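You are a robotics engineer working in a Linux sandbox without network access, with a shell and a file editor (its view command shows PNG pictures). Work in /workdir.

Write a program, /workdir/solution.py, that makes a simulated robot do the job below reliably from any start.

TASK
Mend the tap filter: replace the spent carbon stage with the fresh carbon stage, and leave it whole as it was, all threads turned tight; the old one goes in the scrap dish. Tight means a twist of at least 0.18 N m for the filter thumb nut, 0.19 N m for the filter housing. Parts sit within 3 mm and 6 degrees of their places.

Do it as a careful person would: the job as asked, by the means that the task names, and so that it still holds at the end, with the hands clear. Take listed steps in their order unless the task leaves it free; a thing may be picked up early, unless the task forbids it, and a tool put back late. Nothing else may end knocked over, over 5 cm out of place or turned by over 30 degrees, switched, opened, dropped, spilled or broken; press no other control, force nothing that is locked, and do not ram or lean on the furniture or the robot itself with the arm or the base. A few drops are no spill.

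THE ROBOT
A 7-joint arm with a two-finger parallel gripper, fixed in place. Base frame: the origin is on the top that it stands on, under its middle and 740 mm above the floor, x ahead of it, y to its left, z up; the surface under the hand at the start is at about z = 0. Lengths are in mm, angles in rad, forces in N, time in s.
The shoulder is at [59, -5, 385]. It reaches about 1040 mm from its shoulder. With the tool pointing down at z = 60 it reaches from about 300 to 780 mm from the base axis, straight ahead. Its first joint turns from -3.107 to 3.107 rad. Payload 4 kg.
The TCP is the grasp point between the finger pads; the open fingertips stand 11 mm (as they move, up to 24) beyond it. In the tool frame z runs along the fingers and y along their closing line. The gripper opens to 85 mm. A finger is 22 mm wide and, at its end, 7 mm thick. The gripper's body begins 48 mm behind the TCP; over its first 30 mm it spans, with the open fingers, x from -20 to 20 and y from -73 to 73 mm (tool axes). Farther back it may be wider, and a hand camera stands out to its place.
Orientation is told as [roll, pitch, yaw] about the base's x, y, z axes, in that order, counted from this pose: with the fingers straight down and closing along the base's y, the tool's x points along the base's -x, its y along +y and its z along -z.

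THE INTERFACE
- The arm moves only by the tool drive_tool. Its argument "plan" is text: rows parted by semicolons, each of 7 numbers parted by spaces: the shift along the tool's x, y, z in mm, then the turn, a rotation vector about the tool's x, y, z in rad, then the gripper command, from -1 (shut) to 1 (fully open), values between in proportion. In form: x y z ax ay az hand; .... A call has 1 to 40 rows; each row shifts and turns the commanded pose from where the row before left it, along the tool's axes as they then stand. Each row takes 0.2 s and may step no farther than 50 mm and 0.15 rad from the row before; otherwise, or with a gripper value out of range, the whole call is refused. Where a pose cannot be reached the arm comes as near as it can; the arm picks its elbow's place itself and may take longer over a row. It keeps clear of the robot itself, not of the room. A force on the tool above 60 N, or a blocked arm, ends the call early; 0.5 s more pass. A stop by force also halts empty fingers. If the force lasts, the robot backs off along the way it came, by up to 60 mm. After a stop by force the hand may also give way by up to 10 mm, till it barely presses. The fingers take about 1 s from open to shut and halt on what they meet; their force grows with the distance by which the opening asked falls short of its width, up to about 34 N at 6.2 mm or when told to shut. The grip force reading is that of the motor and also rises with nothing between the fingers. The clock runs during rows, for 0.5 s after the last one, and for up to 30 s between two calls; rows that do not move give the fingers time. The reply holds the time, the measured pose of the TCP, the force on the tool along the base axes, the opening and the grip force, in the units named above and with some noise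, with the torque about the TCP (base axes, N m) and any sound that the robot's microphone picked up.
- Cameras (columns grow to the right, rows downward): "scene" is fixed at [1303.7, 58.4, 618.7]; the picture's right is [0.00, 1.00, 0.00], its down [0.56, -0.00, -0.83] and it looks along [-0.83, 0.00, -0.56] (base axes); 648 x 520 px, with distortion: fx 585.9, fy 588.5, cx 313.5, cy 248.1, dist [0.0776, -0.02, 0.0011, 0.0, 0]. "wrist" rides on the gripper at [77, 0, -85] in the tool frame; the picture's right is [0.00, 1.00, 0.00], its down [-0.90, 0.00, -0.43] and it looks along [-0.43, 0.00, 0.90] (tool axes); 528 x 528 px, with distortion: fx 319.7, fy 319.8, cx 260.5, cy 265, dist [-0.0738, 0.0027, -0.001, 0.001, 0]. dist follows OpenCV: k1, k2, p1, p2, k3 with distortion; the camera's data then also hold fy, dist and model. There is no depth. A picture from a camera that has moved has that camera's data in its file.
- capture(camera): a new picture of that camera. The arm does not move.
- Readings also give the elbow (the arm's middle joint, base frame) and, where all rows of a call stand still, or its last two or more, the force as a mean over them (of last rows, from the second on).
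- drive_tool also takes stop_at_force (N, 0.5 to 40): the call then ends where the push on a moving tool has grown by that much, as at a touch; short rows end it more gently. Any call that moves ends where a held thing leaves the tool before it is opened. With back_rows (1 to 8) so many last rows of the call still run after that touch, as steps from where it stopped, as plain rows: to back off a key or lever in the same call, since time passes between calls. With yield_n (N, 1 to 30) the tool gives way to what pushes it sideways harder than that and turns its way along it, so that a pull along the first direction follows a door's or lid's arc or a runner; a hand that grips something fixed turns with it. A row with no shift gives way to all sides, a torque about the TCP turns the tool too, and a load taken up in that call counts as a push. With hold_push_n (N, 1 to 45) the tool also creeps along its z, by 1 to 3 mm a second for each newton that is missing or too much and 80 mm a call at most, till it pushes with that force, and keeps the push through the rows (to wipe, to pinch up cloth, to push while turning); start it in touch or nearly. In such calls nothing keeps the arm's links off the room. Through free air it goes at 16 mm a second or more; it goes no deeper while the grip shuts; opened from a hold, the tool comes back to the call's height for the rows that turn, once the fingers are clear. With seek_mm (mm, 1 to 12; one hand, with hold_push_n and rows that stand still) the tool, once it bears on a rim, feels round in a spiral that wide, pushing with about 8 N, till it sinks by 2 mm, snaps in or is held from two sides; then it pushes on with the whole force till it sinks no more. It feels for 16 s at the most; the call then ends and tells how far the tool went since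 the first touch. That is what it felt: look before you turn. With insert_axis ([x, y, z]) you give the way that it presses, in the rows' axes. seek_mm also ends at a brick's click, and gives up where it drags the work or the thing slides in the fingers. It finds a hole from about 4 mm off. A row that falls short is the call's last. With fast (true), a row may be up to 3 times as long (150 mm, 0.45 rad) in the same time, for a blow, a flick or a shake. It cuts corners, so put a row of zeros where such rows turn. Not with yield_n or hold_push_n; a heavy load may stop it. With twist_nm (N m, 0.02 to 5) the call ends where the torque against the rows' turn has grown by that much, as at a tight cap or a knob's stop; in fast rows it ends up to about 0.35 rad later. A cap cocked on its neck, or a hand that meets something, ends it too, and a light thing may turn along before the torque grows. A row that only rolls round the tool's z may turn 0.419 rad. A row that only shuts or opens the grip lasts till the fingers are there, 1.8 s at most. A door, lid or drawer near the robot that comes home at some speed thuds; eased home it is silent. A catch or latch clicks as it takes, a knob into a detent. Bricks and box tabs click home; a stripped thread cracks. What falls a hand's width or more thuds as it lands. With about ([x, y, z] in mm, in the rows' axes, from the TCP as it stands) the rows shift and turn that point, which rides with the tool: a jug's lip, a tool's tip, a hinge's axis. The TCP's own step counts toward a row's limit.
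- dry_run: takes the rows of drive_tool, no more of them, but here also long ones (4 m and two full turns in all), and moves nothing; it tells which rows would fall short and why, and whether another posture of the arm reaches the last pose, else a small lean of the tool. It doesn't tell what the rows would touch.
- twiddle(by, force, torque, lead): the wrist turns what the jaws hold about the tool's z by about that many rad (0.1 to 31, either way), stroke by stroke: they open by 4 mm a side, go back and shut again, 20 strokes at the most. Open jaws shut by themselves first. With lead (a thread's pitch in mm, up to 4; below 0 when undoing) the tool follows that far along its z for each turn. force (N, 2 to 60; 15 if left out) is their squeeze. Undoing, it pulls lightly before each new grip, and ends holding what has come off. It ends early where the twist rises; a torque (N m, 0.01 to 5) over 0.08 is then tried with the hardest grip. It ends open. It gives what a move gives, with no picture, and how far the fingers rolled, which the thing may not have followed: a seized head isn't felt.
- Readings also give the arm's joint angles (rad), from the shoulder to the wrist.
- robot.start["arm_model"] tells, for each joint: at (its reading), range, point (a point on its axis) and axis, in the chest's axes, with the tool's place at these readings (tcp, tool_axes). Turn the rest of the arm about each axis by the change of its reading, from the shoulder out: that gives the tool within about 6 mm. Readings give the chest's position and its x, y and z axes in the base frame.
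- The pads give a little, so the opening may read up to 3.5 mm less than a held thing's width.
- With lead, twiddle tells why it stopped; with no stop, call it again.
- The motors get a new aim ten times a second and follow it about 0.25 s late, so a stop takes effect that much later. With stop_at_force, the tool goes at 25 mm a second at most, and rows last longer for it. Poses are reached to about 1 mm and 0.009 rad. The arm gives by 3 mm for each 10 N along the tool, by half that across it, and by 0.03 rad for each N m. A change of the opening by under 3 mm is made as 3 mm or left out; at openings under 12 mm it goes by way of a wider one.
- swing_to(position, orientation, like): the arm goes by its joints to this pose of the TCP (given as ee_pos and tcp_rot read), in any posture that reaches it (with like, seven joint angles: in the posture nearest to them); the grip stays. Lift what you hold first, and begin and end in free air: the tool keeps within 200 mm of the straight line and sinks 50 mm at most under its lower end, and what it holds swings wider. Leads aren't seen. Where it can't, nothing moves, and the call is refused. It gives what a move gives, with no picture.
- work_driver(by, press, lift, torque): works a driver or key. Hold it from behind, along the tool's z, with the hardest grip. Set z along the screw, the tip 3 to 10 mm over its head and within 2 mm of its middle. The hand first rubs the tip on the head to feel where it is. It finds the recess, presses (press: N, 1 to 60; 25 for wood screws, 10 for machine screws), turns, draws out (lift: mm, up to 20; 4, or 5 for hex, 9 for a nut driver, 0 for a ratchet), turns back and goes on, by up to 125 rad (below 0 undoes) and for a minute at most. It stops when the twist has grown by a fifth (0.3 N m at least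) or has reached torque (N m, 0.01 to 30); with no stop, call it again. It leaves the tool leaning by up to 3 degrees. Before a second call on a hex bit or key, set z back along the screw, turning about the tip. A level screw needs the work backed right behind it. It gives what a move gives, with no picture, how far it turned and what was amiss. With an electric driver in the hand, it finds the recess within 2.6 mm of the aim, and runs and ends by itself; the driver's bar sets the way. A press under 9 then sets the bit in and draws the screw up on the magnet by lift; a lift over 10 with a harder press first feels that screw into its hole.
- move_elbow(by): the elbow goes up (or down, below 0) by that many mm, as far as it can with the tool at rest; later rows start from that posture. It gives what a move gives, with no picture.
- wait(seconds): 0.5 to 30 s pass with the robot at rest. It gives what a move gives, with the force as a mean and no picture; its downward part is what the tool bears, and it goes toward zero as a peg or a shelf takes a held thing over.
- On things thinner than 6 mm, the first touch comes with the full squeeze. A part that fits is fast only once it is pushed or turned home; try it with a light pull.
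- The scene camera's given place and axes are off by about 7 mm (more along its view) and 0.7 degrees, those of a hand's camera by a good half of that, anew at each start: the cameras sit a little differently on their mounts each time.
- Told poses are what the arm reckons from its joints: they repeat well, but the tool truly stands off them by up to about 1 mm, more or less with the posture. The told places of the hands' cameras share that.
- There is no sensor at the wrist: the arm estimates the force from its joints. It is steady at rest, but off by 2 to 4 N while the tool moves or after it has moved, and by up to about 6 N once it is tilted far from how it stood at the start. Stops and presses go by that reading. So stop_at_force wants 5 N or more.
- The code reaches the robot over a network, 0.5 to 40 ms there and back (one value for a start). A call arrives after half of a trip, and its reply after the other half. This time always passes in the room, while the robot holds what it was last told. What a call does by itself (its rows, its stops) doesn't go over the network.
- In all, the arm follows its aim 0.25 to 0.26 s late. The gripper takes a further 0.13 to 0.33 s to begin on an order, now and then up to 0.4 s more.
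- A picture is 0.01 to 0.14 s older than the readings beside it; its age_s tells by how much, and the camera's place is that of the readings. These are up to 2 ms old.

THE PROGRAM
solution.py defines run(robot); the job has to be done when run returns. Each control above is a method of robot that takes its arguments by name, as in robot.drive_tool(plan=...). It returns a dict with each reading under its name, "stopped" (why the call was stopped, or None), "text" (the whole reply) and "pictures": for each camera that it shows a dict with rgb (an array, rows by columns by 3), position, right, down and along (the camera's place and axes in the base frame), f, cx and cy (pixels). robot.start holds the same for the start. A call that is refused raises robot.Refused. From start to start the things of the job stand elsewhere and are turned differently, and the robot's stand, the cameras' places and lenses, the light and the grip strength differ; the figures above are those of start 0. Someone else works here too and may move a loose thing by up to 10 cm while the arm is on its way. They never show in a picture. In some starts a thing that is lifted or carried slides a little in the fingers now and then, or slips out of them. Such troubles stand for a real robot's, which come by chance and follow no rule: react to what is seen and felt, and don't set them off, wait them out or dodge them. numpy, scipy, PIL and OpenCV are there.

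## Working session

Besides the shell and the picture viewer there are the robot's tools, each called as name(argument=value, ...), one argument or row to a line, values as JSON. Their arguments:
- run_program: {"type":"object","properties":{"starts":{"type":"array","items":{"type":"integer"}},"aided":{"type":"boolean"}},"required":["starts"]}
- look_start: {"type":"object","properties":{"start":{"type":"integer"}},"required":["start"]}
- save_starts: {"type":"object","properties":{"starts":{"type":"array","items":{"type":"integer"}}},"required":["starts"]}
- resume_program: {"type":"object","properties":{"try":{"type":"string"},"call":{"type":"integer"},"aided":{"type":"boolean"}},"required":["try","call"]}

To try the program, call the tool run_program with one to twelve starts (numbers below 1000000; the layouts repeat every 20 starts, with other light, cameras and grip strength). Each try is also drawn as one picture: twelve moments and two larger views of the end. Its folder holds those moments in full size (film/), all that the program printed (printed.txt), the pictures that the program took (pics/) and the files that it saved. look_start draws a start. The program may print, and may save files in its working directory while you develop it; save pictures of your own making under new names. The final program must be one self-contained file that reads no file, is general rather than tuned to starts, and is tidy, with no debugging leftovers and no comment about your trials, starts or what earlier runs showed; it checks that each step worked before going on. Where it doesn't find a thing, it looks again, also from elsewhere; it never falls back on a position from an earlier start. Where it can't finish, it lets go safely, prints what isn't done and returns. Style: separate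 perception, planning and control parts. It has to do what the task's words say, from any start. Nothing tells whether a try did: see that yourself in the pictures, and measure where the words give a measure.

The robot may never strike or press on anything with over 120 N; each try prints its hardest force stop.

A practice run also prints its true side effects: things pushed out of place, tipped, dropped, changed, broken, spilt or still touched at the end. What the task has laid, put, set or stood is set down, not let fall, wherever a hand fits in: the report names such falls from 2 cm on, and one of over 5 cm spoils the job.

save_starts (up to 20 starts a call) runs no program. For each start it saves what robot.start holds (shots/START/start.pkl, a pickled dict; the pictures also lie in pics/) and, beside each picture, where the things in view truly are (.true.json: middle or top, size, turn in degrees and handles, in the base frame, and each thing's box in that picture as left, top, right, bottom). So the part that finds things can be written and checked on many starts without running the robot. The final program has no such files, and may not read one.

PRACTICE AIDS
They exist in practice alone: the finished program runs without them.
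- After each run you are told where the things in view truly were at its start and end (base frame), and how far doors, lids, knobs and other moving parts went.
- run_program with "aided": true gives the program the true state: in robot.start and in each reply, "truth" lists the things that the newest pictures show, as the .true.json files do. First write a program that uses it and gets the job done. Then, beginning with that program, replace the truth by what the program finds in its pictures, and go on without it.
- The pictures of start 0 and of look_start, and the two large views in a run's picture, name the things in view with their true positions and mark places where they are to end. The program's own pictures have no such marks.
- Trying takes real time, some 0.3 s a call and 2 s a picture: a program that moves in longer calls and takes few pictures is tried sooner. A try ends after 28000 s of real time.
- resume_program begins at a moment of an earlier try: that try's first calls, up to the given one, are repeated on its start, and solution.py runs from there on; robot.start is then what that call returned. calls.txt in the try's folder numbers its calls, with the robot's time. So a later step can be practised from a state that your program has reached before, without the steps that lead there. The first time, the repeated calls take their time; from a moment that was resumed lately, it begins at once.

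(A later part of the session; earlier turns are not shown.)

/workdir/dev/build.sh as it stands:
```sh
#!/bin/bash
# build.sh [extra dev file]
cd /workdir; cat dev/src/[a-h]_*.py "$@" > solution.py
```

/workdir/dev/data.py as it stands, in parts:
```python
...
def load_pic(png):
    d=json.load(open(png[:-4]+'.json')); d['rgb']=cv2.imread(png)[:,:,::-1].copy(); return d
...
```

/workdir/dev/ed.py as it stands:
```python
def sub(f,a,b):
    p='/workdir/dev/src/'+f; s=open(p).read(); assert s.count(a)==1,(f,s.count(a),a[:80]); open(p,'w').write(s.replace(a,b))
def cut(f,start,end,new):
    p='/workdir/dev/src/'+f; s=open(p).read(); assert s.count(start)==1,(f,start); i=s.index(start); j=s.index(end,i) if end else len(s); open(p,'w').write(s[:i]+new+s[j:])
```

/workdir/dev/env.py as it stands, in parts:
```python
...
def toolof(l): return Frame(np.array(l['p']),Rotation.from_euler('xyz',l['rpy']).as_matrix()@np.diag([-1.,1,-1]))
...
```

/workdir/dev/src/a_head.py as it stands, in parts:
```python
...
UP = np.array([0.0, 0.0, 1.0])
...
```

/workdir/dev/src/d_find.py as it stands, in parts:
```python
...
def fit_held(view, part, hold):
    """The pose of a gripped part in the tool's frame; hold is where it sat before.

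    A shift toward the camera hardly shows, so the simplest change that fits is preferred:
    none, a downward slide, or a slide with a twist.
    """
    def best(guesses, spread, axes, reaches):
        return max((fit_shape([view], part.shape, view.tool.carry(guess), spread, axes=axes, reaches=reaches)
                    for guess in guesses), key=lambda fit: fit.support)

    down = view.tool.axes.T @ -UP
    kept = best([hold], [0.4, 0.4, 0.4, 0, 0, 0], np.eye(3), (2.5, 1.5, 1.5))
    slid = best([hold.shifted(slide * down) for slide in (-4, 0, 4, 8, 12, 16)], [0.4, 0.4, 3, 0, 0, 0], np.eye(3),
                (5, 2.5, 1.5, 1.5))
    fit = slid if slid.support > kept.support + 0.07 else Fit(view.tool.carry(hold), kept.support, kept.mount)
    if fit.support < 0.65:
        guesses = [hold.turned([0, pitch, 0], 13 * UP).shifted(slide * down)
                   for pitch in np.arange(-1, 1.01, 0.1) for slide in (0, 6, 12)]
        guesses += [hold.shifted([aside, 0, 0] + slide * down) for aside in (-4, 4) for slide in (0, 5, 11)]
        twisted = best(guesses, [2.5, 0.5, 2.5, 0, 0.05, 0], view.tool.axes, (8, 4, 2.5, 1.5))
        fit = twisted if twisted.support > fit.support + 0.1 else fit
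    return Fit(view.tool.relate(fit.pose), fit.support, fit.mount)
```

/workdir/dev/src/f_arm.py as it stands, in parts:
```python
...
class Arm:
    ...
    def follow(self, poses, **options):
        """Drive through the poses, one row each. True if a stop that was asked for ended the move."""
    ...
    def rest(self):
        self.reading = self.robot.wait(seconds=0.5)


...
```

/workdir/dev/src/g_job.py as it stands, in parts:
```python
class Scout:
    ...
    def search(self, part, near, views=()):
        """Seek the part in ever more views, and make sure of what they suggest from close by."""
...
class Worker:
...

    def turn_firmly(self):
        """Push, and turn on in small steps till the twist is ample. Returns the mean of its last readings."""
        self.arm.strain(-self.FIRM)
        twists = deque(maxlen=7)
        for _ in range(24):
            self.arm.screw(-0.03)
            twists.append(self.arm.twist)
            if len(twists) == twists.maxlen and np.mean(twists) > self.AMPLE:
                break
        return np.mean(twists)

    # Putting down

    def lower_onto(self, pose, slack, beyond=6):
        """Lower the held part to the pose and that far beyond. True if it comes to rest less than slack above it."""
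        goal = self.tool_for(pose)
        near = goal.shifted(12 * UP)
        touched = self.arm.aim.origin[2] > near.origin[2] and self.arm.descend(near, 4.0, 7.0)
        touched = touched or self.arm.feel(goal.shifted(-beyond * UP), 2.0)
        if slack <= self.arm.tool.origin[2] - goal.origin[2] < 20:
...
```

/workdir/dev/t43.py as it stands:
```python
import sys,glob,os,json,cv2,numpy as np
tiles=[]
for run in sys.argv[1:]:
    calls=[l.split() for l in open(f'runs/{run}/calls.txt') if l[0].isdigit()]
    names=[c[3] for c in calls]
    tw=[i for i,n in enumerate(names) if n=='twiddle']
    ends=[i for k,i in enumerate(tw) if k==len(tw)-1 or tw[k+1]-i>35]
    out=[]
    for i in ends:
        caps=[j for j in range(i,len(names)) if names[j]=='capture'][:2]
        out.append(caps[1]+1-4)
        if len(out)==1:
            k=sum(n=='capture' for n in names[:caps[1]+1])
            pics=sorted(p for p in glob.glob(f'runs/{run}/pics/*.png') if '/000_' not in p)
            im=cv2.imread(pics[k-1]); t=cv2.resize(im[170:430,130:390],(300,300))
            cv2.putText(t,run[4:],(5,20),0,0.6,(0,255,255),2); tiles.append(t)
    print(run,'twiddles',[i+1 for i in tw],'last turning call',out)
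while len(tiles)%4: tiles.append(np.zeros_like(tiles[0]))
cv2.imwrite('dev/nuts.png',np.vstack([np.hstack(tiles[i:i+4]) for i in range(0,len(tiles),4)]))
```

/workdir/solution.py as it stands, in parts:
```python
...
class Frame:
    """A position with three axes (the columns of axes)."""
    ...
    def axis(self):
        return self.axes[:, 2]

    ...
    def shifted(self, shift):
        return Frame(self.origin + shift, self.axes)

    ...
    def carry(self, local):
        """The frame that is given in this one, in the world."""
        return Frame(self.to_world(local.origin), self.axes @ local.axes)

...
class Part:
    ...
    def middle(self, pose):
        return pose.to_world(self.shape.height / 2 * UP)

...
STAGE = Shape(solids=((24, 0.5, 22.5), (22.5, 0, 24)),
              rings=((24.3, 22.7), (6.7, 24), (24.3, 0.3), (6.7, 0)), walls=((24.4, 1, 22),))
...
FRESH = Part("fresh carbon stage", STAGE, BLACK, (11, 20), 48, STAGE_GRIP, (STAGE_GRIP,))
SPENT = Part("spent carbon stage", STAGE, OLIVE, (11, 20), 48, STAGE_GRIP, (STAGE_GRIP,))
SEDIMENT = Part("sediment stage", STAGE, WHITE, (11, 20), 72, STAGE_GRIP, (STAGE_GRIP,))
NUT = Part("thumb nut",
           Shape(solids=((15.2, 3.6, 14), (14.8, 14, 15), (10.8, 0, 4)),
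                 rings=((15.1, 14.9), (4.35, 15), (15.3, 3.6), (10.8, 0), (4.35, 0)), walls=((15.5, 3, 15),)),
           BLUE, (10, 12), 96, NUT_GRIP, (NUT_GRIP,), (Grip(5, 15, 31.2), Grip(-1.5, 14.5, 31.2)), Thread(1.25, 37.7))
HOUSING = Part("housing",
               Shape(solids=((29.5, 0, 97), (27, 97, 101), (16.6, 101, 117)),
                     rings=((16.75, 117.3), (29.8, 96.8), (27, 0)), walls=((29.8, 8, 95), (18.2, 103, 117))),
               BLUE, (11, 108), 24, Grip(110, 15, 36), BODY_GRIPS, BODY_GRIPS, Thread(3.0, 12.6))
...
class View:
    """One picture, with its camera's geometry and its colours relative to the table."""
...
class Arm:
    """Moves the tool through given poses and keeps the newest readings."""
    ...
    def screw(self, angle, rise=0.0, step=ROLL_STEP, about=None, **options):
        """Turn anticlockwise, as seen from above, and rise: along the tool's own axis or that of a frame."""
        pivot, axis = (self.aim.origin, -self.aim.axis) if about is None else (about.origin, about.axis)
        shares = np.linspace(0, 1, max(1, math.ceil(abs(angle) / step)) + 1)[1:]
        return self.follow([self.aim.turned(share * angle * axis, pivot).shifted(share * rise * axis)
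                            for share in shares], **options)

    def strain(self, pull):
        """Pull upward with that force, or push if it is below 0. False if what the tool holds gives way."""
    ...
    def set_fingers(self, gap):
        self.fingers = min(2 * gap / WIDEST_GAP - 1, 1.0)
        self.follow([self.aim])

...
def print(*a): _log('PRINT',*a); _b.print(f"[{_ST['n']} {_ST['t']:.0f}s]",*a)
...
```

```bash
cd /workdir; cat > /tmp/e.py <<'E'
import sys; sys.path.insert(0,'dev')
from ed import *
cut('g_job.py','    def turn_firmly(self):','    # Putting down','''    def turn_firmly(self):
        """Push, and turn on in small steps till the twist is ample. Returns the highest mean of seven readings."""
        self.arm.strain(-self.FIRM)
        twists, highest = deque(maxlen=7), 0.0
        for _ in range(24):
            self.arm.screw(-0.03)
            twists.append(self.arm.twist)
            highest = max(highest, sum(twists) / twists.maxlen)
            if highest > self.AMPLE:
                break
        return highest

''')
sub('d_find.py','''        fit = twisted if twisted.support > fit.support + 0.1 else fit
''','''        if part.shape.height * np.linalg.norm(twisted.pose.axis - fit.pose.axis) < 1.7:     # too slight to tell
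            twisted.pose = fit.pose.shifted(part.middle(twisted.pose) - part.middle(fit.pose))
        fit = twisted if twisted.support > fit.support + 0.1 else fit
''')
E
python3 /tmp/e.py; dev/build.sh; diff dev/final_047.py solution.py; awk 'length>120' solution.py | wc -l
cat > dev/t45.py <<'E'
import sys,re; sys.path.insert(0,'dev')
from env import *
from multiprocessing import Pool
P={p.name:p for p in (HOUSING,NUT,FRESH,SPENT,SEDIMENT)}
C=pickle.load(open('dev/held2.pkl','rb'))
def one(c):
    run,call,name,l,m,fo,fa,ho,ha,T,tilt=c
    t=toolof(l); part=P[name]; hold=Frame(ho,ha)
    if part is HOUSING or hold.axis[2]>-0.995: return
    fold=lambda a:min(a,180-a) if part.shape is STAGE else a
    f=fit_held(View(load_pic(l['png']),t.carry(Frame(fo,fa)),m,t,l['gap']),part,hold); p=t.carry(f.pose if f.support>0.6 else hold)
    return name[:5],run,call,np.linalg.norm(part.middle(p)-T),fold(math.degrees(p.tilt))-fold(tilt),f.support
with Pool(8) as p: R=[r for r in p.map(one,C) if r]
for n in ('thumb','spent','fresh','sedim'):
    A=np.array([r[3:] for r in R if r[0]==n]); print(n,len(A),'err pct',np.percentile(A[:,0],[50,90,99]),'tilt err >3.4deg:',(abs(A[:,1])>3.4).sum())
for r in R:
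    if abs(r[4])>3.4: print(r[:3],np.round(r[3:],2))
E
OMP_NUM_THREADS=1 timeout 500 python3 dev/t45.py
```

```text
664a665,666
>         if part.shape.height * np.linalg.norm(twisted.pose.axis - fit.pose.axis) < 1.7:     # too slight to tell
>             twisted.pose = fit.pose.shifted(part.middle(twisted.pose) - part.middle(fit.pose))
1624c1626
<         """Push, and turn on in small steps till the twist is ample. Returns the mean of its last readings."""
---
>         """Push, and turn on in small steps till the twist is ample. Returns the highest mean of seven readings."""
1626c1628
<         twists = deque(maxlen=7)
---
>         twists, highest = deque(maxlen=7), 0.0
1630c1632,1633
<             if len(twists) == twists.maxlen and np.mean(twists) > self.AMPLE:
---
>             highest = max(highest, sum(twists) / twists.maxlen)
>             if highest > self.AMPLE:
1632c1635
<         return np.mean(twists)
---
>         return highest
0
thumb 160 err pct [0.89 2.13 3.32] tilt err >3.4deg: 6
spent 74 err pct [ 0.93  1.67 79.97] tilt err >3.4deg: 1
fresh 47 err pct [  0.69   1.25 143.16] tilt err >3.4deg: 0
sedim 113 err pct [  0.8    1.77 173.26] tilt err >3.4deg: 0
('thumb', '027_start100', '267') [   2.99 -179.89    0.71]
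('thumb', '027_start105', '276') [   2.42 -178.71    0.72]
('thumb', '027_start105', '328') [   2.14 -180.      0.79]
('thumb', '027_start113', '268') [   3.16 -179.92    0.73]
('thumb', '027_start113', '321') [   3.31 -179.69    0.76]
('thumb', '027_start113', '373') [   3.32 -180.      0.78]
('spent', '030_start311', '308') [ 0.99 -3.77  0.71]
```

run_program(
  starts=[734,739,741,742,743,744,746,749,750,751,753,754],
)

```text
start 734: the program ran to its end; ended at 886 s after 501 calls; force stops 0; side effects: none; picture: runs/049_start734/film.png
truly, at the start (base frame, mm): filter foot middle [424.0, 273.0, 62.0], turned -46.0 degrees; mineral stage middle [406.0, 260.0, 36.0], turned -46.0 degrees; fresh carbon stage middle [681.0, 137.0, 12.0], turned 12.0 degrees; sediment stage middle [406.0, 260.0, 84.0], turned -46.0 degrees; filter thumb nut middle [406.0, 260.0, 103.0], turned -46.0 degrees; filter housing middle [406.0, 260.0, 83.0], turned -46.0 degrees; spent carbon stage middle [406.0, 260.0, 60.0], turned -46.0 degrees; filter scrap top [729.0, 283.0, 5.0], turned 10.0 degrees; scrap dish middle [729.0, 283.0, 13.0], turned 10.0 degrees
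truly, at the end (base frame, mm): filter foot middle [424.0, 272.0, 62.0], turned -48.0 degrees; mineral stage middle [405.0, 259.0, 36.0], turned -48.0 degrees; fresh carbon stage middle [404.0, 259.0, 60.0], turned -38.0 degrees; sediment stage middle [405.0, 259.0, 84.0], turned -124.0 degrees; filter thumb nut middle [405.0, 259.0, 103.0], turned -48.0 degrees; filter housing middle [405.0, 259.0, 83.0], turned 5.0 degrees; spent carbon stage middle [727.0, 280.0, 17.0], turned -121.0 degrees; filter scrap top [729.0, 283.0, 5.0], turned 10.0 degrees; leaflet middle [615.0, 555.0, 133.0], turned -1.0 degrees
Housing: stopped in row 4: the held thing left the tool; the commanded pose is now the measured one.
Thumb nut: tight at 0.37 N m.
Housing: tight at 0.36 N m.
The filter is mended.

start 739: the program ran to its end; ended at 887 s after 504 calls; force stops 0; side effects: none; picture: runs/049_start739/film.png
truly, at the start (base frame, mm): filter foot middle [525.0, -354.0, 62.0], turned 106.0 degrees; mineral stage middle [547.0, -351.0, 36.0], turned 106.0 degrees; fresh carbon stage middle [434.0, -225.0, 12.0], turned 12.0 degrees; sediment stage middle [547.0, -351.0, 84.0], turned 106.0 degrees; filter thumb nut middle [547.0, -351.0, 103.0], turned 106.0 degrees; filter housing middle [547.0, -351.0, 83.0], turned 106.0 degrees; spent carbon stage middle [547.0, -351.0, 60.0], turned 106.0 degrees; filter scrap top [564.0, -38.0, 5.0], turned 171.0 degrees; leaflet middle [229.0, -409.0, 133.0], turned 132.0 degrees
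truly, at the end (base frame, mm): filter foot middle [527.0, -354.0, 62.0], turned 109.0 degrees; mineral stage middle [550.0, -350.0, 36.0], turned 109.0 degrees; fresh carbon stage middle [550.0, -350.0, 60.0], turned 57.0 degrees; sediment stage middle [550.0, -351.0, 84.0], turned 147.0 degrees; filter housing middle [550.0, -350.0, 83.0], turned 167.0 degrees; spent carbon stage middle [565.0, -36.0, 17.0], turned 154.0 degrees; filter scrap top [564.0, -38.0, 5.0], turned 171.0 degrees; leaflet middle [229.0, -409.0, 133.0], turned 132.0 degrees; scrap dish middle [564.0, -38.0, 13.0], turned 171.0 degrees
Thumb nut: tight at 0.37 N m.
Housing: tight at 0.40 N m.
The filter is mended.

start 741: the program ran to its end; ended at 825 s after 473 calls; force stops 0; side effects: none; picture: runs/049_start741/film.png
truly, at the start (base frame, mm): filter foot middle [424.0, 214.0, 62.0], turned 66.0 degrees; mineral stage middle [443.0, 201.0, 36.0], turned 66.0 degrees; fresh carbon stage middle [589.0, 288.0, 12.0], turned 10.0 degrees; sediment stage middle [443.0, 201.0, 84.0], turned 66.0 degrees; filter thumb nut middle [443.0, 201.0, 103.0], turned 66.0 degrees; filter housing middle [443.0, 201.0, 83.0], turned 66.0 degrees; spent carbon stage middle [443.0, 201.0, 60.0], turned 66.0 degrees; filter scrap top [642.0, 446.0, 5.0], turned 40.0 degrees; leaflet middle [346.0, 561.0, 133.0], turned 27.0 degrees
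truly, at the end (base frame, mm): filter foot middle [422.0, 213.0, 62.0], turned 65.0 degrees; mineral stage middle [441.0, 200.0, 36.0], turned 65.0 degrees; fresh carbon stage middle [441.0, 200.0, 60.0], turned -50.0 degrees; sediment stage middle [441.0, 200.0, 84.0], turned 50.0 degrees; filter thumb nut middle [441.0, 200.0, 103.0], turned -144.0 degrees; filter housing middle [441.0, 200.0, 83.0], turned 112.0 degrees; spent carbon stage middle [645.0, 444.0, 17.0], turned 51.0 degrees; filter scrap top [642.0, 446.0, 5.0], turned 40.0 degrees; leaflet middle [346.0, 561.0, 133.0], turned 27.0 degrees; scrap dish middle [642.0, 446.0, 13.0], turned 40.0 degrees
Thumb nut: tight at 0.35 N m.
Housing: tight at 0.38 N m.
The filter is mended.

start 742: the program ran to its end; ended at 840 s after 482 calls; force stops 0; side effects: none; picture: runs/049_start742/film.png
truly, at the start (base frame, mm): filter foot middle [407.0, 296.0, 62.0], turned 4.0 degrees; mineral stage middle [405.0, 273.0, 36.0], turned 4.0 degrees; fresh carbon stage middle [473.0, 443.0, 12.0], turned -124.0 degrees; sediment stage middle [405.0, 273.0, 84.0], turned 4.0 degrees; filter housing middle [405.0, 273.0, 83.0], turned 4.0 degrees; spent carbon stage middle [405.0, 273.0, 60.0], turned 4.0 degrees; filter scrap top [654.0, 443.0, 5.0], turned 19.0 degrees
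truly, at the end (base frame, mm): filter foot middle [407.0, 295.0, 62.0], turned 4.0 degrees; mineral stage middle [405.0, 272.0, 36.0], turned 4.0 degrees; fresh carbon stage middle [405.0, 272.0, 60.0], turned 116.0 degrees; sediment stage middle [404.0, 273.0, 84.0], turned 48.0 degrees; filter housing middle [405.0, 272.0, 83.0], turned 63.0 degrees; spent carbon stage middle [652.0, 448.0, 17.0], turned 35.0 degrees; filter scrap top [654.0, 443.0, 5.0], turned 19.0 degrees; scrap dish middle [654.0, 443.0, 13.0], turned 19.0 degrees; leaflet middle [324.0, 640.0, 133.0], turned 64.0 degrees
Thumb nut: tight at 0.39 N m.
Housing: tight at 0.38 N m.
The filter is mended.

start 743: the program ran to its end; ended at 811 s after 466 calls; force stops 0; side effects: none; picture: runs/049_start743/film.png
truly, at the start (base frame, mm): filter foot middle [439.0, -152.0, 62.0], turned 164.0 degrees; mineral stage middle [448.0, -132.0, 36.0], turned 164.0 degrees; fresh carbon stage middle [551.0, 7.0, 12.0], turned -152.0 degrees; sediment stage middle [448.0, -132.0, 84.0], turned 164.0 degrees; filter housing middle [448.0, -132.0, 83.0], turned 164.0 degrees; spent carbon stage middle [448.0, -132.0, 60.0], turned 164.0 degrees; filter scrap top [364.0, 96.0, 5.0], turned 139.0 degrees; leaflet middle [313.0, -360.0, 133.0], turned 136.0 degrees; scrap dish middle [364.0, 96.0, 13.0], turned 139.0 degrees
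truly, at the end (base frame, mm): filter foot middle [439.0, -154.0, 62.0], turned 166.0 degrees; mineral stage middle [449.0, -133.0, 36.0], turned 166.0 degrees; fresh carbon stage middle [449.0, -132.0, 60.0], turned -77.0 degrees; sediment stage middle [449.0, -133.0, 84.0], turned -75.0 degrees; filter housing middle [449.0, -133.0, 83.0], turned -153.0 degrees; spent carbon stage middle [364.0, 96.0, 17.0], turned 150.0 degrees; filter scrap top [364.0, 96.0, 5.0], turned 139.0 degrees; leaflet middle [313.0, -360.0, 133.0], turned 136.0 degrees; scrap dish middle [364.0, 96.0, 13.0], turned 139.0 degrees
Thumb nut: tight at 0.39 N m.
Housing: tight at 0.38 N m.
The filter is mended.

start 744: the program ran to its end; ended at 845 s after 489 calls; force stops 0; side effects: none; picture: runs/049_start744/film.png
truly, at the start (base frame, mm): filter foot middle [540.0, -206.0, 62.0], turned 96.0 degrees; mineral stage middle [563.0, -207.0, 36.0], turned 96.0 degrees; fresh carbon stage middle [340.0, -131.0, 12.0], turned -115.0 degrees; sediment stage middle [563.0, -207.0, 84.0], turned 96.0 degrees; filter thumb nut middle [563.0, -207.0, 103.0], turned 96.0 degrees; filter housing middle [563.0, -207.0, 83.0], turned 96.0 degrees; spent carbon stage middle [563.0, -207.0, 60.0], turned 96.0 degrees; filter scrap top [376.0, 24.0, 5.0], turned 99.0 degrees; scrap dish middle [376.0, 24.0, 13.0], turned 99.0 degrees; leaflet middle [243.0, -328.0, 133.0], turned 143.0 degrees
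truly, at the end (base frame, mm): filter foot middle [541.0, -205.0, 62.0], turned 96.0 degrees; mineral stage middle [564.0, -205.0, 36.0], turned 96.0 degrees; fresh carbon stage middle [565.0, -206.0, 60.0], turned -40.0 degrees; sediment stage middle [565.0, -206.0, 84.0], turned 95.0 degrees; filter thumb nut middle [564.0, -206.0, 103.0], turned -147.0 degrees; filter housing middle [564.0, -206.0, 83.0], turned 126.0 degrees; spent carbon stage middle [377.0, 24.0, 17.0], turned 126.0 degrees; filter scrap top [376.0, 24.0, 5.0], turned 99.0 degrees; leaflet middle [243.0, -328.0, 133.0], turned 143.0 degrees; scrap dish middle [376.0, 24.0, 13.0], turned 99.0 degrees
Thumb nut: tight at 0.37 N m.
Housing: tight at 0.39 N m.
The filter is mended.

start 746: the program ran to its end; ended at 840 s after 497 calls; force stops 0; side effects: none; picture: runs/049_start746/film.png
truly, at the start (base frame, mm): filter foot middle [496.0, 72.0, 62.0], turned 104.0 degrees; mineral stage middle [519.0, 74.0, 36.0], turned 104.0 degrees; fresh carbon stage middle [667.0, 235.0, 12.0], turned -37.0 degrees; sediment stage middle [519.0, 74.0, 84.0], turned 104.0 degrees; filter thumb nut middle [519.0, 74.0, 103.0], turned 104.0 degrees; filter housing middle [519.0, 74.0, 83.0], turned 104.0 degrees; spent carbon stage middle [519.0, 74.0, 60.0], turned 104.0 degrees; filter scrap top [704.0, 406.0, 5.0], turned 25.0 degrees
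truly, at the end (base frame, mm): filter foot middle [496.0, 72.0, 62.0], turned 104.0 degrees; mineral stage middle [519.0, 74.0, 36.0], turned 105.0 degrees; fresh carbon stage middle [519.0, 74.0, 60.0], turned -68.0 degrees; sediment stage middle [518.0, 73.0, 84.0], turned 105.0 degrees; filter thumb nut middle [519.0, 74.0, 103.0], turned 104.0 degrees; filter housing middle [519.0, 74.0, 83.0], turned 179.0 degrees; spent carbon stage middle [704.0, 407.0, 17.0], turned 179.0 degrees; filter scrap top [704.0, 406.0, 5.0], turned 25.0 degrees; leaflet middle [361.0, 345.0, 133.0], turned 48.0 degrees
Thumb nut: tight at 0.39 N m.
Housing: tight at 0.37 N m.
The filter is mended.

start 749: the program ran to its end; ended at 876 s after 504 calls; force stops 0; side effects: none; picture: runs/049_start749/film.png
truly, at the start (base frame, mm): filter foot middle [605.0, -190.0, 62.0], turned 141.0 degrees; mineral stage middle [622.0, -175.0, 36.0], turned 141.0 degrees; fresh carbon stage middle [401.0, -236.0, 12.0], turned -51.0 degrees; sediment stage middle [622.0, -175.0, 84.0], turned 141.0 degrees; filter housing middle [622.0, -175.0, 83.0], turned 141.0 degrees; spent carbon stage middle [622.0, -175.0, 60.0], turned 141.0 degrees; filter scrap top [345.0, -121.0, 5.0], turned 144.0 degrees; scrap dish middle [345.0, -121.0, 13.0], turned 144.0 degrees
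truly, at the end (base frame, mm): filter foot middle [606.0, -190.0, 62.0], turned 140.0 degrees; mineral stage middle [623.0, -175.0, 36.0], turned 140.0 degrees; fresh carbon stage middle [624.0, -175.0, 60.0], turned 13.0 degrees; sediment stage middle [624.0, -175.0, 84.0], turned 169.0 degrees; filter housing middle [623.0, -175.0, 83.0], turned -94.0 degrees; spent carbon stage middle [343.0, -120.0, 17.0], turned 167.0 degrees; filter scrap top [345.0, -121.0, 5.0], turned 144.0 degrees; scrap dish middle [345.0, -121.0, 13.0], turned 144.0 degrees
Thumb nut: tight at 0.35 N m.
Housing: tight at 0.44 N m.
The filter is mended.

start 750: the program ran to its end; ended at 856 s after 494 calls; force stops 0; side effects: none; picture: runs/049_start750/film.png
truly, at the start (base frame, mm): filter foot middle [386.0, 299.0, 62.0], turned 60.0 degrees; mineral stage middle [404.0, 284.0, 36.0], turned 60.0 degrees; fresh carbon stage middle [459.0, 447.0, 12.0], turned 91.0 degrees; sediment stage middle [404.0, 284.0, 84.0], turned 60.0 degrees; filter thumb nut middle [404.0, 284.0, 103.0], turned 60.0 degrees; filter housing middle [404.0, 284.0, 83.0], turned 60.0 degrees; spent carbon stage middle [404.0, 284.0, 60.0], turned 60.0 degrees; filter scrap top [606.0, 580.0, 5.0], turned 82.0 degrees
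truly, at the end (base frame, mm): filter foot middle [387.0, 298.0, 62.0], turned 59.0 degrees; mineral stage middle [404.0, 283.0, 36.0], turned 59.0 degrees; fresh carbon stage middle [405.0, 283.0, 60.0], turned 0.0 degrees; sediment stage middle [404.0, 282.0, 84.0], turned 29.0 degrees; filter thumb nut middle [404.0, 283.0, 103.0], turned -118.0 degrees; filter housing middle [404.0, 283.0, 83.0], turned 105.0 degrees; spent carbon stage middle [605.0, 580.0, 17.0], turned 84.0 degrees; filter scrap top [606.0, 580.0, 5.0], turned 82.0 degrees
Thumb nut: tight at 0.35 N m.
Housing: tight at 0.41 N m.
The filter is mended.

start 751: the program ran to its end; ended at 878 s after 499 calls; force stops 0; side effects: none; picture: runs/049_start751/film.png
truly, at the start (base frame, mm): filter foot middle [634.0, -238.0, 62.0], turned -179.0 degrees; mineral stage middle [638.0, -215.0, 36.0], turned -179.0 degrees; fresh carbon stage middle [464.0, -102.0, 12.0], turned -108.0 degrees; sediment stage middle [638.0, -215.0, 84.0], turned -179.0 degrees; filter thumb nut middle [638.0, -215.0, 103.0], turned -179.0 degrees; filter housing middle [638.0, -215.0, 83.0], turned -179.0 degrees; spent carbon stage middle [638.0, -215.0, 60.0], turned -179.0 degrees; filter scrap top [345.0, -36.0, 5.0], turned 104.0 degrees; leaflet middle [355.0, -411.0, 133.0], turned 145.0 degrees; scrap dish middle [345.0, -36.0, 13.0], turned 104.0 degrees
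truly, at the end (base frame, mm): filter foot middle [635.0, -238.0, 62.0], turned -179.0 degrees; mineral stage middle [638.0, -215.0, 36.0], turned -179.0 degrees; fresh carbon stage middle [639.0, -215.0, 60.0], turned 10.0 degrees; sediment stage middle [639.0, -216.0, 84.0], turned -42.0 degrees; filter housing middle [638.0, -215.0, 83.0], turned -135.0 degrees; spent carbon stage middle [344.0, -35.0, 17.0], turned 142.0 degrees; filter scrap top [345.0, -36.0, 5.0], turned 104.0 degrees; leaflet middle [355.0, -411.0, 133.0], turned 145.0 degrees
Thumb nut: tight at 0.38 N m.
Housing: tight at 0.37 N m.
The filter is mended.

start 753: the program ran to its end; ended at 814 s after 461 calls; force stops 0; side effects: none; picture: runs/049_start753/film.png
truly, at the start (base frame, mm): filter foot middle [356.0, 336.0, 62.0], turned 86.0 degrees; mineral stage middle [378.0, 331.0, 36.0], turned 86.0 degrees; fresh carbon stage middle [548.0, 445.0, 12.0], turned -3.0 degrees; sediment stage middle [378.0, 331.0, 84.0], turned 86.0 degrees; filter thumb nut middle [378.0, 331.0, 103.0], turned 86.0 degrees; filter housing middle [378.0, 331.0, 83.0], turned 86.0 degrees; spent carbon stage middle [378.0, 331.0, 60.0], turned 86.0 degrees; filter scrap top [531.0, 613.0, 5.0], turned 11.0 degrees
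truly, at the end (base frame, mm): filter foot middle [357.0, 335.0, 62.0], turned 87.0 degrees; mineral stage middle [379.0, 330.0, 36.0], turned 87.0 degrees; fresh carbon stage middle [378.0, 331.0, 60.0], turned -79.0 degrees; sediment stage middle [380.0, 331.0, 84.0], turned 72.0 degrees; filter thumb nut middle [379.0, 331.0, 103.0], turned -137.0 degrees; filter housing middle [379.0, 331.0, 83.0], turned 129.0 degrees; spent carbon stage middle [531.0, 609.0, 17.0], turned 164.0 degrees; filter scrap top [531.0, 613.0, 5.0], turned 11.0 degrees; scrap dish middle [531.0, 613.0, 13.0], turned 11.0 degrees
Thumb nut: tight at 0.36 N m.
Housing: tight at 0.37 N m.
The filter is mended.

start 754: the program ran to its end; ended at 896 s after 512 calls; force stops 0; side effects: none; picture: runs/049_start754/film.png
truly, at the start (base frame, mm): filter foot middle [424.0, 273.0, 62.0], turned -46.0 degrees; mineral stage middle [406.0, 260.0, 36.0], turned -46.0 degrees; fresh carbon stage middle [681.0, 137.0, 12.0], turned 12.0 degrees; sediment stage middle [406.0, 260.0, 84.0], turned -46.0 degrees; filter thumb nut middle [406.0, 260.0, 103.0], turned -46.0 degrees; filter housing middle [406.0, 260.0, 83.0], turned -46.0 degrees; spent carbon stage middle [406.0, 260.0, 60.0], turned -46.0 degrees; filter scrap top [729.0, 283.0, 5.0], turned 10.0 degrees; leaflet middle [615.0, 555.0, 133.0], turned -1.0 degrees; scrap dish middle [729.0, 283.0, 13.0], turned 10.0 degrees
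truly, at the end (base frame, mm): filter foot middle [425.0, 273.0, 62.0], turned -47.0 degrees; mineral stage middle [406.0, 260.0, 36.0], turned -47.0 degrees; fresh carbon stage middle [406.0, 260.0, 60.0], turned -32.0 degrees; sediment stage middle [406.0, 260.0, 84.0], turned -31.0 degrees; filter thumb nut middle [406.0, 260.0, 103.0], turned 97.0 degrees; filter housing middle [406.0, 260.0, 83.0], turned -32.0 degrees; spent carbon stage middle [728.0, 285.0, 17.0], turned -121.0 degrees; filter scrap top [729.0, 283.0, 5.0], turned 10.0 degrees; leaflet middle [615.0, 555.0, 133.0], turned -1.0 degrees; scrap dish middle [729.0, 283.0, 13.0], turned 10.0 degrees
Thumb nut: tight at 0.36 N m.
Housing: tight at 0.37 N m.
The filter is mended.
```

```bash
cd /workdir; cp solution.py dev/final_049.py
python3 dev/t43.py $(cd runs; ls -d 049_*) | grep -E "741|749"
cat > dev/z_tight.py <<'E'


def run(robot):
    arm = Arm(robot)
    arm.fingers = -1
    def yaws():
        T = {t['name']: t for t in robot.capture(camera='wrist').get('truth') or []}
        yaw = lambda n: T.get(n, {}).get('yaw')
        return f"nut {yaw('filter thumb nut')} foot {yaw('filter foot')}"
    def sweep(step, blocks, n=10):
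        for b in range(blocks):
            ts = []
            for k in range(n):
                arm.screw(step); ts.append(arm.reading['wrist_torque'][2])
            print(f'{step*n*(b+1):+.2f} tq {np.mean(ts):+.2f}', yaws())
    gap = arm.gap
    arm.set_fingers(gap + 13); print('open'); sweep(0.02, 1); sweep(-0.02, 1)
    arm.set_fingers(0); print('undo'); sweep(0.02, 7)
E
dev/build.sh dev/z_tight.py
```

```text
049_start741 twiddles [386, 395, 451] last turning call [413, 468]
049_start749 twiddles [418, 427, 482] last turning call [443, 499]
```

View /workdir/dev/nuts.png

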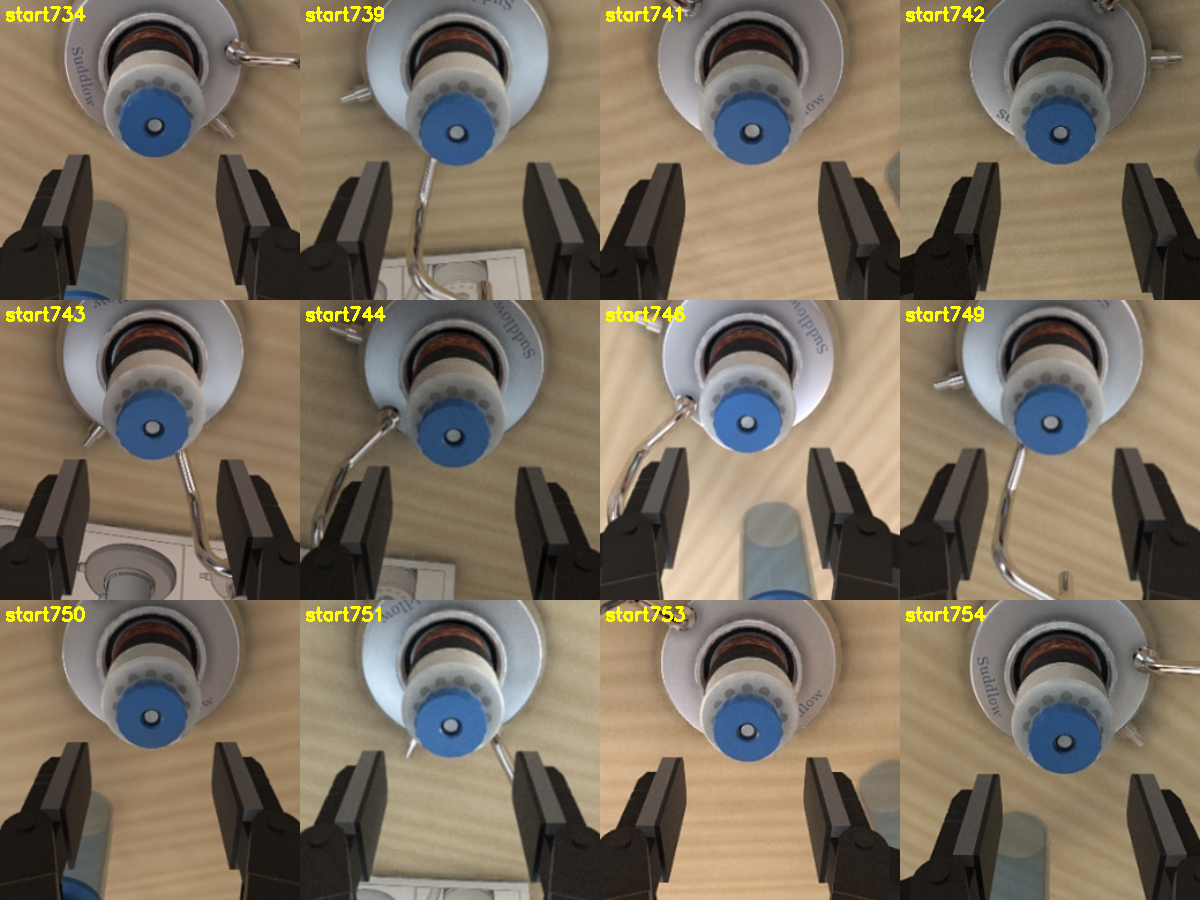

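View /workdir/runs/049_start734/film.png

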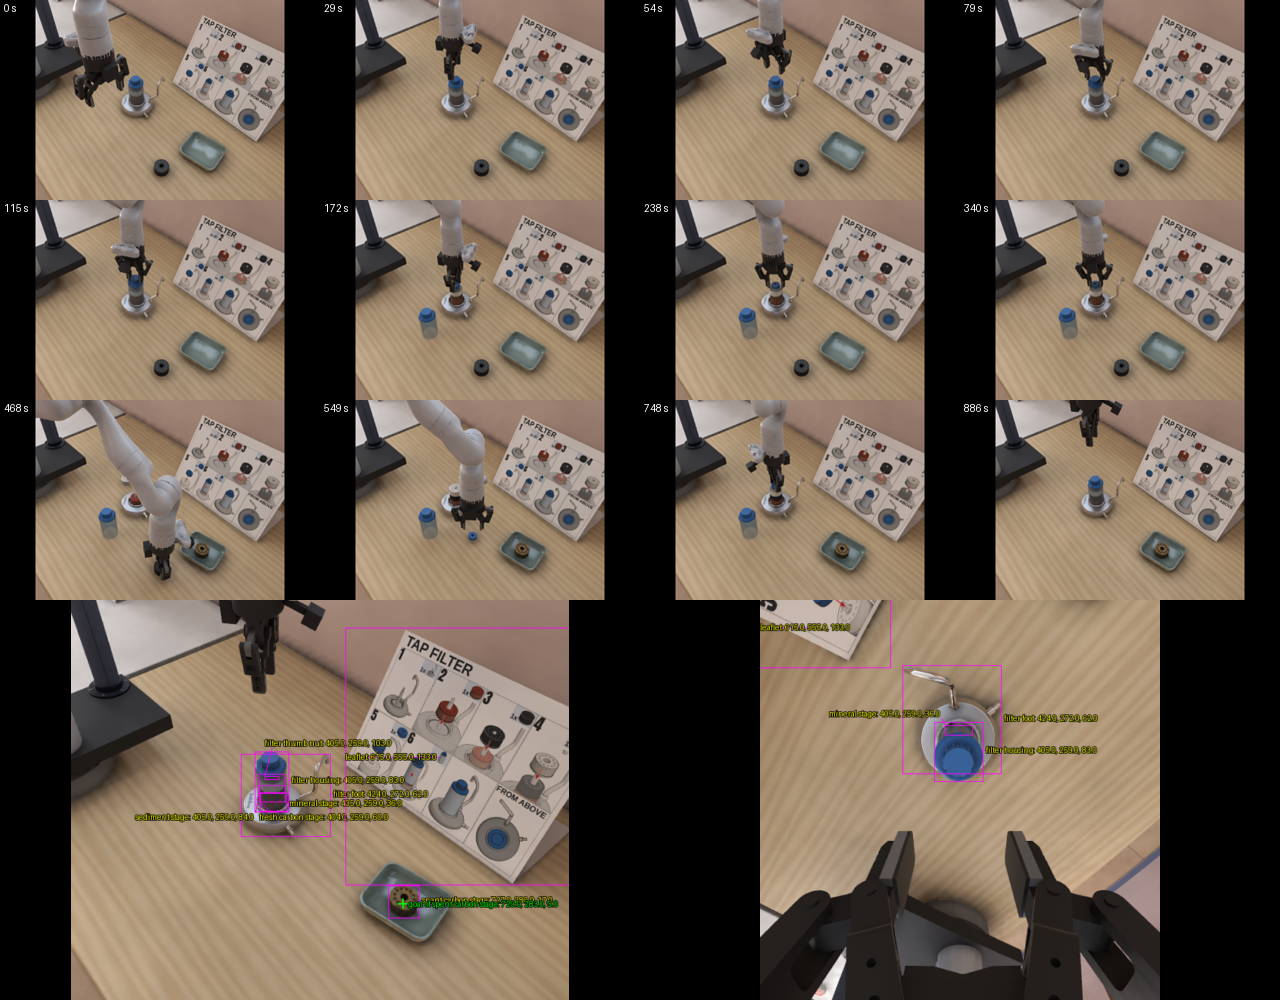

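resume_program(
  try="049_start741",
  call=413,
  aided=true,
)

```text
start 741: the program ran to its end; ended at 783 s after 101 calls; force stops 0; side effects: filter nut is still touched; picture: runs/050_start741/film.png
truly, at the start (base frame, mm): filter foot middle [424.0, 214.0, 62.0], turned 66.0 degrees; mineral stage middle [443.0, 201.0, 36.0], turned 66.0 degrees; fresh carbon stage middle [589.0, 288.0, 12.0], turned 10.0 degrees; sediment stage middle [443.0, 201.0, 84.0], turned 66.0 degrees; filter thumb nut middle [443.0, 201.0, 103.0], turned 66.0 degrees; filter housing middle [443.0, 201.0, 83.0], turned 66.0 degrees; spent carbon stage middle [443.0, 201.0, 60.0], turned 66.0 degrees; filter scrap top [642.0, 446.0, 5.0], turned 40.0 degrees; leaflet middle [346.0, 561.0, 133.0], turned 27.0 degrees
truly, at the end (base frame, mm): filter foot middle [422.0, 213.0, 62.0], turned 65.0 degrees; mineral stage middle [441.0, 200.0, 36.0], turned 65.0 degrees; fresh carbon stage middle [441.0, 200.0, 60.0], turned -49.0 degrees; sediment stage middle [441.0, 200.0, 84.0], turned 51.0 degrees; filter thumb nut middle [441.0, 200.0, 104.0], turned -66.0 degrees; filter housing middle [605.0, 164.0, 59.0], turned 83.0 degrees; spent carbon stage middle [645.0, 444.0, 17.0], turned 51.0 degrees; filter scrap top [642.0, 446.0, 5.0], turned 40.0 degrees; scrap dish middle [642.0, 446.0, 13.0], turned 40.0 degrees; leaflet middle [346.0, 561.0, 133.0], turned 27.0 degrees
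open
+0.20 tq -0.15 nut -144.0 foot 65.0
-0.20 tq -0.16 nut -144.0 foot 65.0
undo
+0.20 tq -0.32 nut -134.0 foot 65.0
+0.40 tq -0.32 nut -123.0 foot 65.0
+0.60 tq -0.35 nut -112.0 foot 65.0
+0.80 tq -0.29 nut -100.0 foot 65.0
+1.00 tq -0.17 nut -89.0 foot 65.0
+1.20 tq -0.16 nut -77.0 foot 65.0
+1.40 tq -0.13 nut -66.0 foot 65.0
```

resume_program(
  try="049_start749",
  call=443,
  aided=true,
)

```text
start 749: the program ran to its end; ended at 824 s after 101 calls; force stops 0; side effects: filter nut is still touched; picture: runs/051_start749/film.png
truly, at the start (base frame, mm): filter foot middle [605.0, -190.0, 62.0], turned 141.0 degrees; mineral stage middle [622.0, -175.0, 36.0], turned 141.0 degrees; fresh carbon stage middle [401.0, -236.0, 12.0], turned -51.0 degrees; sediment stage middle [622.0, -175.0, 84.0], turned 141.0 degrees; filter housing middle [622.0, -175.0, 83.0], turned 141.0 degrees; spent carbon stage middle [622.0, -175.0, 60.0], turned 141.0 degrees; filter scrap top [345.0, -121.0, 5.0], turned 144.0 degrees; scrap dish middle [345.0, -121.0, 13.0], turned 144.0 degrees
truly, at the end (base frame, mm): filter foot middle [606.0, -191.0, 62.0], turned 142.0 degrees; mineral stage middle [623.0, -175.0, 36.0], turned 142.0 degrees; fresh carbon stage middle [624.0, -175.0, 60.0], turned 16.0 degrees; sediment stage middle [623.0, -175.0, 84.0], turned 173.0 degrees; filter thumb nut middle [623.0, -176.0, 104.0], turned -27.0 degrees; filter housing middle [512.0, -53.0, 59.0], turned -65.0 degrees; spent carbon stage middle [343.0, -120.0, 17.0], turned 167.0 degrees; filter scrap top [345.0, -121.0, 5.0], turned 144.0 degrees; scrap dish middle [345.0, -121.0, 13.0], turned 144.0 degrees; leaflet middle [289.0, -442.0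, 133.0], turned 117.0 degrees
open
+0.20 tq +0.33 nut -104.0 foot 141.0
-0.20 tq +0.19 nut -104.0 foot 141.0
undo
+0.20 tq -0.24 nut -96.0 foot 141.0
+0.40 tq -0.08 nut -85.0 foot 141.0
+0.60 tq -0.17 nut -74.0 foot 141.0
+0.80 tq -0.10 nut -62.0 foot 141.0
+1.00 tq +0.05 nut -50.0 foot 142.0
+1.20 tq -0.00 nut -39.0 foot 142.0
+1.40 tq -0.06 nut -27.0 foot 142.0
```

```bash
cd /workdir; dev/build.sh; cmp solution.py dev/final_049.py && cmp solution.py runs/049_start734/solution.py && echo "solution.py is the file of run 049"; python3 -c "import solution; print('imports')"; grep -c -E "truth|imwrite|pickle|json|_log\(" solution.py; tail -28 solution.py | head -5
```

```text
solution.py is the file of run 049
imports
0


# ----------------------------------------------------------------------------
# The job
# ----------------------------------------------------------------------------
```

```bash
cd /workdir; python3 - <<'E'
import glob,re,numpy as np
rows=[];means=[]
for f in sorted(glob.glob('runs/03[07]*/log.txt')):
    T=[]
    for l in open(f):
        m=re.match(r'\s*(\d+)\s+(\S+) (drive|wait) (\S+) p .* tq (\S+) g (\S+)',l)
        if m and not re.search('strain|screw<(un|thread|bears|turn)|feel|bears|is_holding',m[4]) and not (m[4].startswith('set_fingers') and float(m[6])<40): T.append((float(m[2]),float(m[5]),m[3]=='wait'))
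    T=np.array(T); means.append(T[:,1].mean()); x=T[:,1]-T[:,1].mean()
    for i in range(len(T)):
        for j in range(i+1,min(i+25,len(T))): rows.append((T[j,0]-T[i,0],x[i],x[j],j==i+1 and T[j,2]))
R=np.array(rows); print('per-start mean: sd',np.std(means).round(3),'range',np.round([min(means),max(means)],2),'sd within',R[:,1].std().round(3))
for a,b in ((0,1.2),(1.2,2),(2,3),(3,5),(5,8),(8,12),(12,20),(20,40)):
    s=(R[:,0]>a)&(R[:,0]<=b); print(a,b,s.sum(),np.corrcoef(R[s,1],R[s,2])[0,1].round(2))
s=R[:,3]>0; print('move->wait',np.corrcoef(R[s,1],R[s,2])[0,1].round(2), 'abs pct',np.percentile(abs(R[:,1]),[50,90,99,99.9]).round(2))
E
cat > dev/z_tight.py <<'E'


def run(robot):
    arm = Arm(robot)
    arm.fingers = -1
    def yaws():
        T = {t['name']: t for t in robot.capture(camera='wrist').get('truth') or []}
        yaw = lambda n: T.get(n, {}).get('yaw')
        return f"nut {yaw('filter thumb nut')} foot {yaw('filter foot')}"
    def sweep(step, blocks, n=10):
        for b in range(blocks):
            ts = []
            for k in range(n):
                arm.screw(step); ts.append(arm.reading['wrist_torque'][2])
            print(f'{step*n*(b+1):+.2f} tq {np.mean(ts):+.2f}', ' '.join(f'{100*t:.0f}' for t in ts), 'gap', arm.gap, yaws())
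    def still(n=14):
        ts = []
        for k in range(n):
            arm.rest(); ts.append(arm.reading['wrist_torque'][2])
        print(f'still {np.mean(ts):+.2f}', ' '.join(f'{100*t:.0f}' for t in ts))
    gap = arm.gap
    still()
    arm.set_fingers(gap + 13); arm.follow([arm.aim.shifted(3 * UP)]); print('open'); still(); still(); sweep(0.02, 2); sweep(-0.02, 2)
    arm.set_fingers(0); print('on'); sweep(-0.02, 6)
E
dev/build.sh dev/z_tight.py
```

```text
per-start mean: sd 0.077 range [-0.13  0.19] sd within 0.096
0 1.2 2620 0.69
1.2 2 1548 0.47
2 3 1240 0.33
3 5 3922 0.11
5 8 5148 0.11
8 12 6661 0.04
12 20 16199 -0.0
20 40 34577 0.01
move->wait 0.84 abs pct [0.06 0.15 0.27 0.55]
```

resume_program(
  try="049_start749",
  call=443,
  aided=true,
)

```text
start 749: the program ran to its end; ended at 873 s after 155 calls; force stops 0; side effects: filter sieve is still touched; filter nut is still touched; picture: runs/052_start749/film.png
truly, at the start (base frame, mm): filter foot middle [605.0, -190.0, 62.0], turned 141.0 degrees; mineral stage middle [622.0, -175.0, 36.0], turned 141.0 degrees; fresh carbon stage middle [401.0, -236.0, 12.0], turned -51.0 degrees; sediment stage middle [622.0, -175.0, 84.0], turned 141.0 degrees; filter housing middle [622.0, -175.0, 83.0], turned 141.0 degrees; spent carbon stage middle [622.0, -175.0, 60.0], turned 141.0 degrees; filter scrap top [345.0, -121.0, 5.0], turned 144.0 degrees; scrap dish middle [345.0, -121.0, 13.0], turned 144.0 degrees
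truly, at the end (base frame, mm): filter foot middle [604.0, -189.0, 62.0], turned 133.0 degrees; mineral stage middle [623.0, -176.0, 36.0], turned 133.0 degrees; fresh carbon stage middle [623.0, -176.0, 60.0], turned 6.0 degrees; sediment stage middle [623.0, -176.0, 84.0], turned 162.0 degrees; filter thumb nut middle [623.0, -176.0, 103.0], turned -167.0 degrees; filter housing middle [512.0, -53.0, 59.0], turned -65.0 degrees; spent carbon stage middle [343.0, -120.0, 17.0], turned 167.0 degrees; filter scrap top [345.0, -121.0, 5.0], turned 144.0 degrees; scrap dish middle [345.0, -121.0, 13.0], turned 144.0 degrees; leaflet middle [289.0, -442.0, 133.0], turned 117.0 degrees
still +0.32 40 24 29 24 34 30 39 21 36 24 37 33 35 37
open
still +0.21 21 21 21 21 20 21 21 21 21 21 22 21 21 21
still +0.21 21 22 21 21 21 21 21 21 21 20 20 20 20 20
+0.20 tq +0.28 27 26 35 24 29 32 28 28 21 29 gap 44.9 nut -105.0 foot 141.0
+0.40 tq +0.09 26 15 22 17 14 4 -3 -2 2 -3 gap 44.9 nut -105.0 foot 141.0
-0.20 tq +0.04 -6 3 -2 -2 -4 1 7 16 14 8 gap 44.9 nut -105.0 foot 141.0
-0.40 tq +0.17 10 6 14 22 18 17 31 25 17 14 gap 44.9 nut -105.0 foot 141.0
on
-0.20 tq +0.58 43 45 63 69 50 64 64 65 54 63 gap 31.4 nut -115.0 foot 139.0
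-0.40 tq +0.65 52 66 88 61 69 61 70 64 56 65 gap 31.4 nut -126.0 foot 138.0
-0.60 tq +0.66 68 70 63 69 65 66 65 70 55 67 gap 31.4 nut -137.0 foot 138.0
-0.80 tq +0.65 77 70 66 57 63 70 68 65 45 69 gap 31.7 nut -148.0 foot 138.0
-1.00 tq +0.67 66 63 75 61 73 69 78 63 56 63 gap 31.7 nut -158.0 foot 136.0
-1.20 tq +0.50 66 72 31 63 63 30 46 40 31 59 gap 31.7 nut -167.0 foot 133.0
```

resume_program(
  try="049_start741",
  call=413,
  aided=true,
)

```text
start 741: the program ran to its end; ended at 835 s after 155 calls; force stops 0; side effects: filter nut is still touched; picture: runs/053_start741/film.png
truly, at the start (base frame, mm): filter foot middle [424.0, 214.0, 62.0], turned 66.0 degrees; mineral stage middle [443.0, 201.0, 36.0], turned 66.0 degrees; fresh carbon stage middle [589.0, 288.0, 12.0], turned 10.0 degrees; sediment stage middle [443.0, 201.0, 84.0], turned 66.0 degrees; filter thumb nut middle [443.0, 201.0, 103.0], turned 66.0 degrees; filter housing middle [443.0, 201.0, 83.0], turned 66.0 degrees; spent carbon stage middle [443.0, 201.0, 60.0], turned 66.0 degrees; filter scrap top [642.0, 446.0, 5.0], turned 40.0 degrees; leaflet middle [346.0, 561.0, 133.0], turned 27.0 degrees
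truly, at the end (base frame, mm): filter foot middle [422.0, 214.0, 62.0], turned 61.0 degrees; mineral stage middle [440.0, 199.0, 36.0], turned 60.0 degrees; fresh carbon stage middle [441.0, 199.0, 60.0], turned -54.0 degrees; sediment stage middle [440.0, 200.0, 84.0], turned 46.0 degrees; filter thumb nut middle [440.0, 199.0, 103.0], turned -159.0 degrees; filter housing middle [605.0, 164.0, 59.0], turned 83.0 degrees; spent carbon stage middle [645.0, 444.0, 17.0], turned 51.0 degrees; filter scrap top [642.0, 446.0, 5.0], turned 40.0 degrees; scrap dish middle [642.0, 446.0, 13.0], turned 40.0 degrees; leaflet middle [346.0, 561.0, 133.0], turned 27.0 degrees
still -0.01 9 4 0 4 -1 0 -7 -3 -3 -3 -4 1 -4 -3
open
still -0.11 -11 -10 -10 -11 -10 -10 -11 -10 -12 -11 -10 -10 -11 -12
still -0.11 -10 -12 -11 -11 -11 -10 -12 -11 -10 -11 -10 -11 -11 -11
+0.20 tq -0.11 -12 -12 -10 -11 -11 -9 -6 -15 -16 -11 gap 44.4 nut -145.0 foot 65.0
+0.40 tq -0.11 -13 -14 -13 -12 -9 -11 -11 -10 -10 -9 gap 44.4 nut -145.0 foot 65.0
-0.20 tq -0.15 -12 -14 -13 -12 -16 -20 -17 -17 -16 -17 gap 44.4 nut -145.0 foot 65.0
-0.40 tq -0.14 -19 -18 -15 -11 -15 -12 -11 -14 -15 -13 gap 44.4 nut -145.0 foot 65.0
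on
-0.20 tq +0.12 15 19 9 18 7 14 13 7 8 9 gap 31.4 nut -146.0 foot 65.0
-0.40 tq +0.12 6 0 -2 1 13 16 16 16 25 29 gap 30.7 nut -147.0 foot 65.0
-0.60 tq +0.22 27 27 14 13 31 23 15 32 23 17 gap 31.4 nut -153.0 foot 64.0
-0.80 tq +0.17 21 25 19 12 23 25 5 16 15 10 gap 31.4 nut -154.0 foot 64.0
-1.00 tq +0.03 10 13 8 -7 -6 -2 4 -11 1 21 gap 30.7 nut -154.0 foot 64.0
-1.20 tq +0.24 23 31 33 22 44 10 25 13 32 9 gap 31.4 nut -159.0 foot 61.0
```

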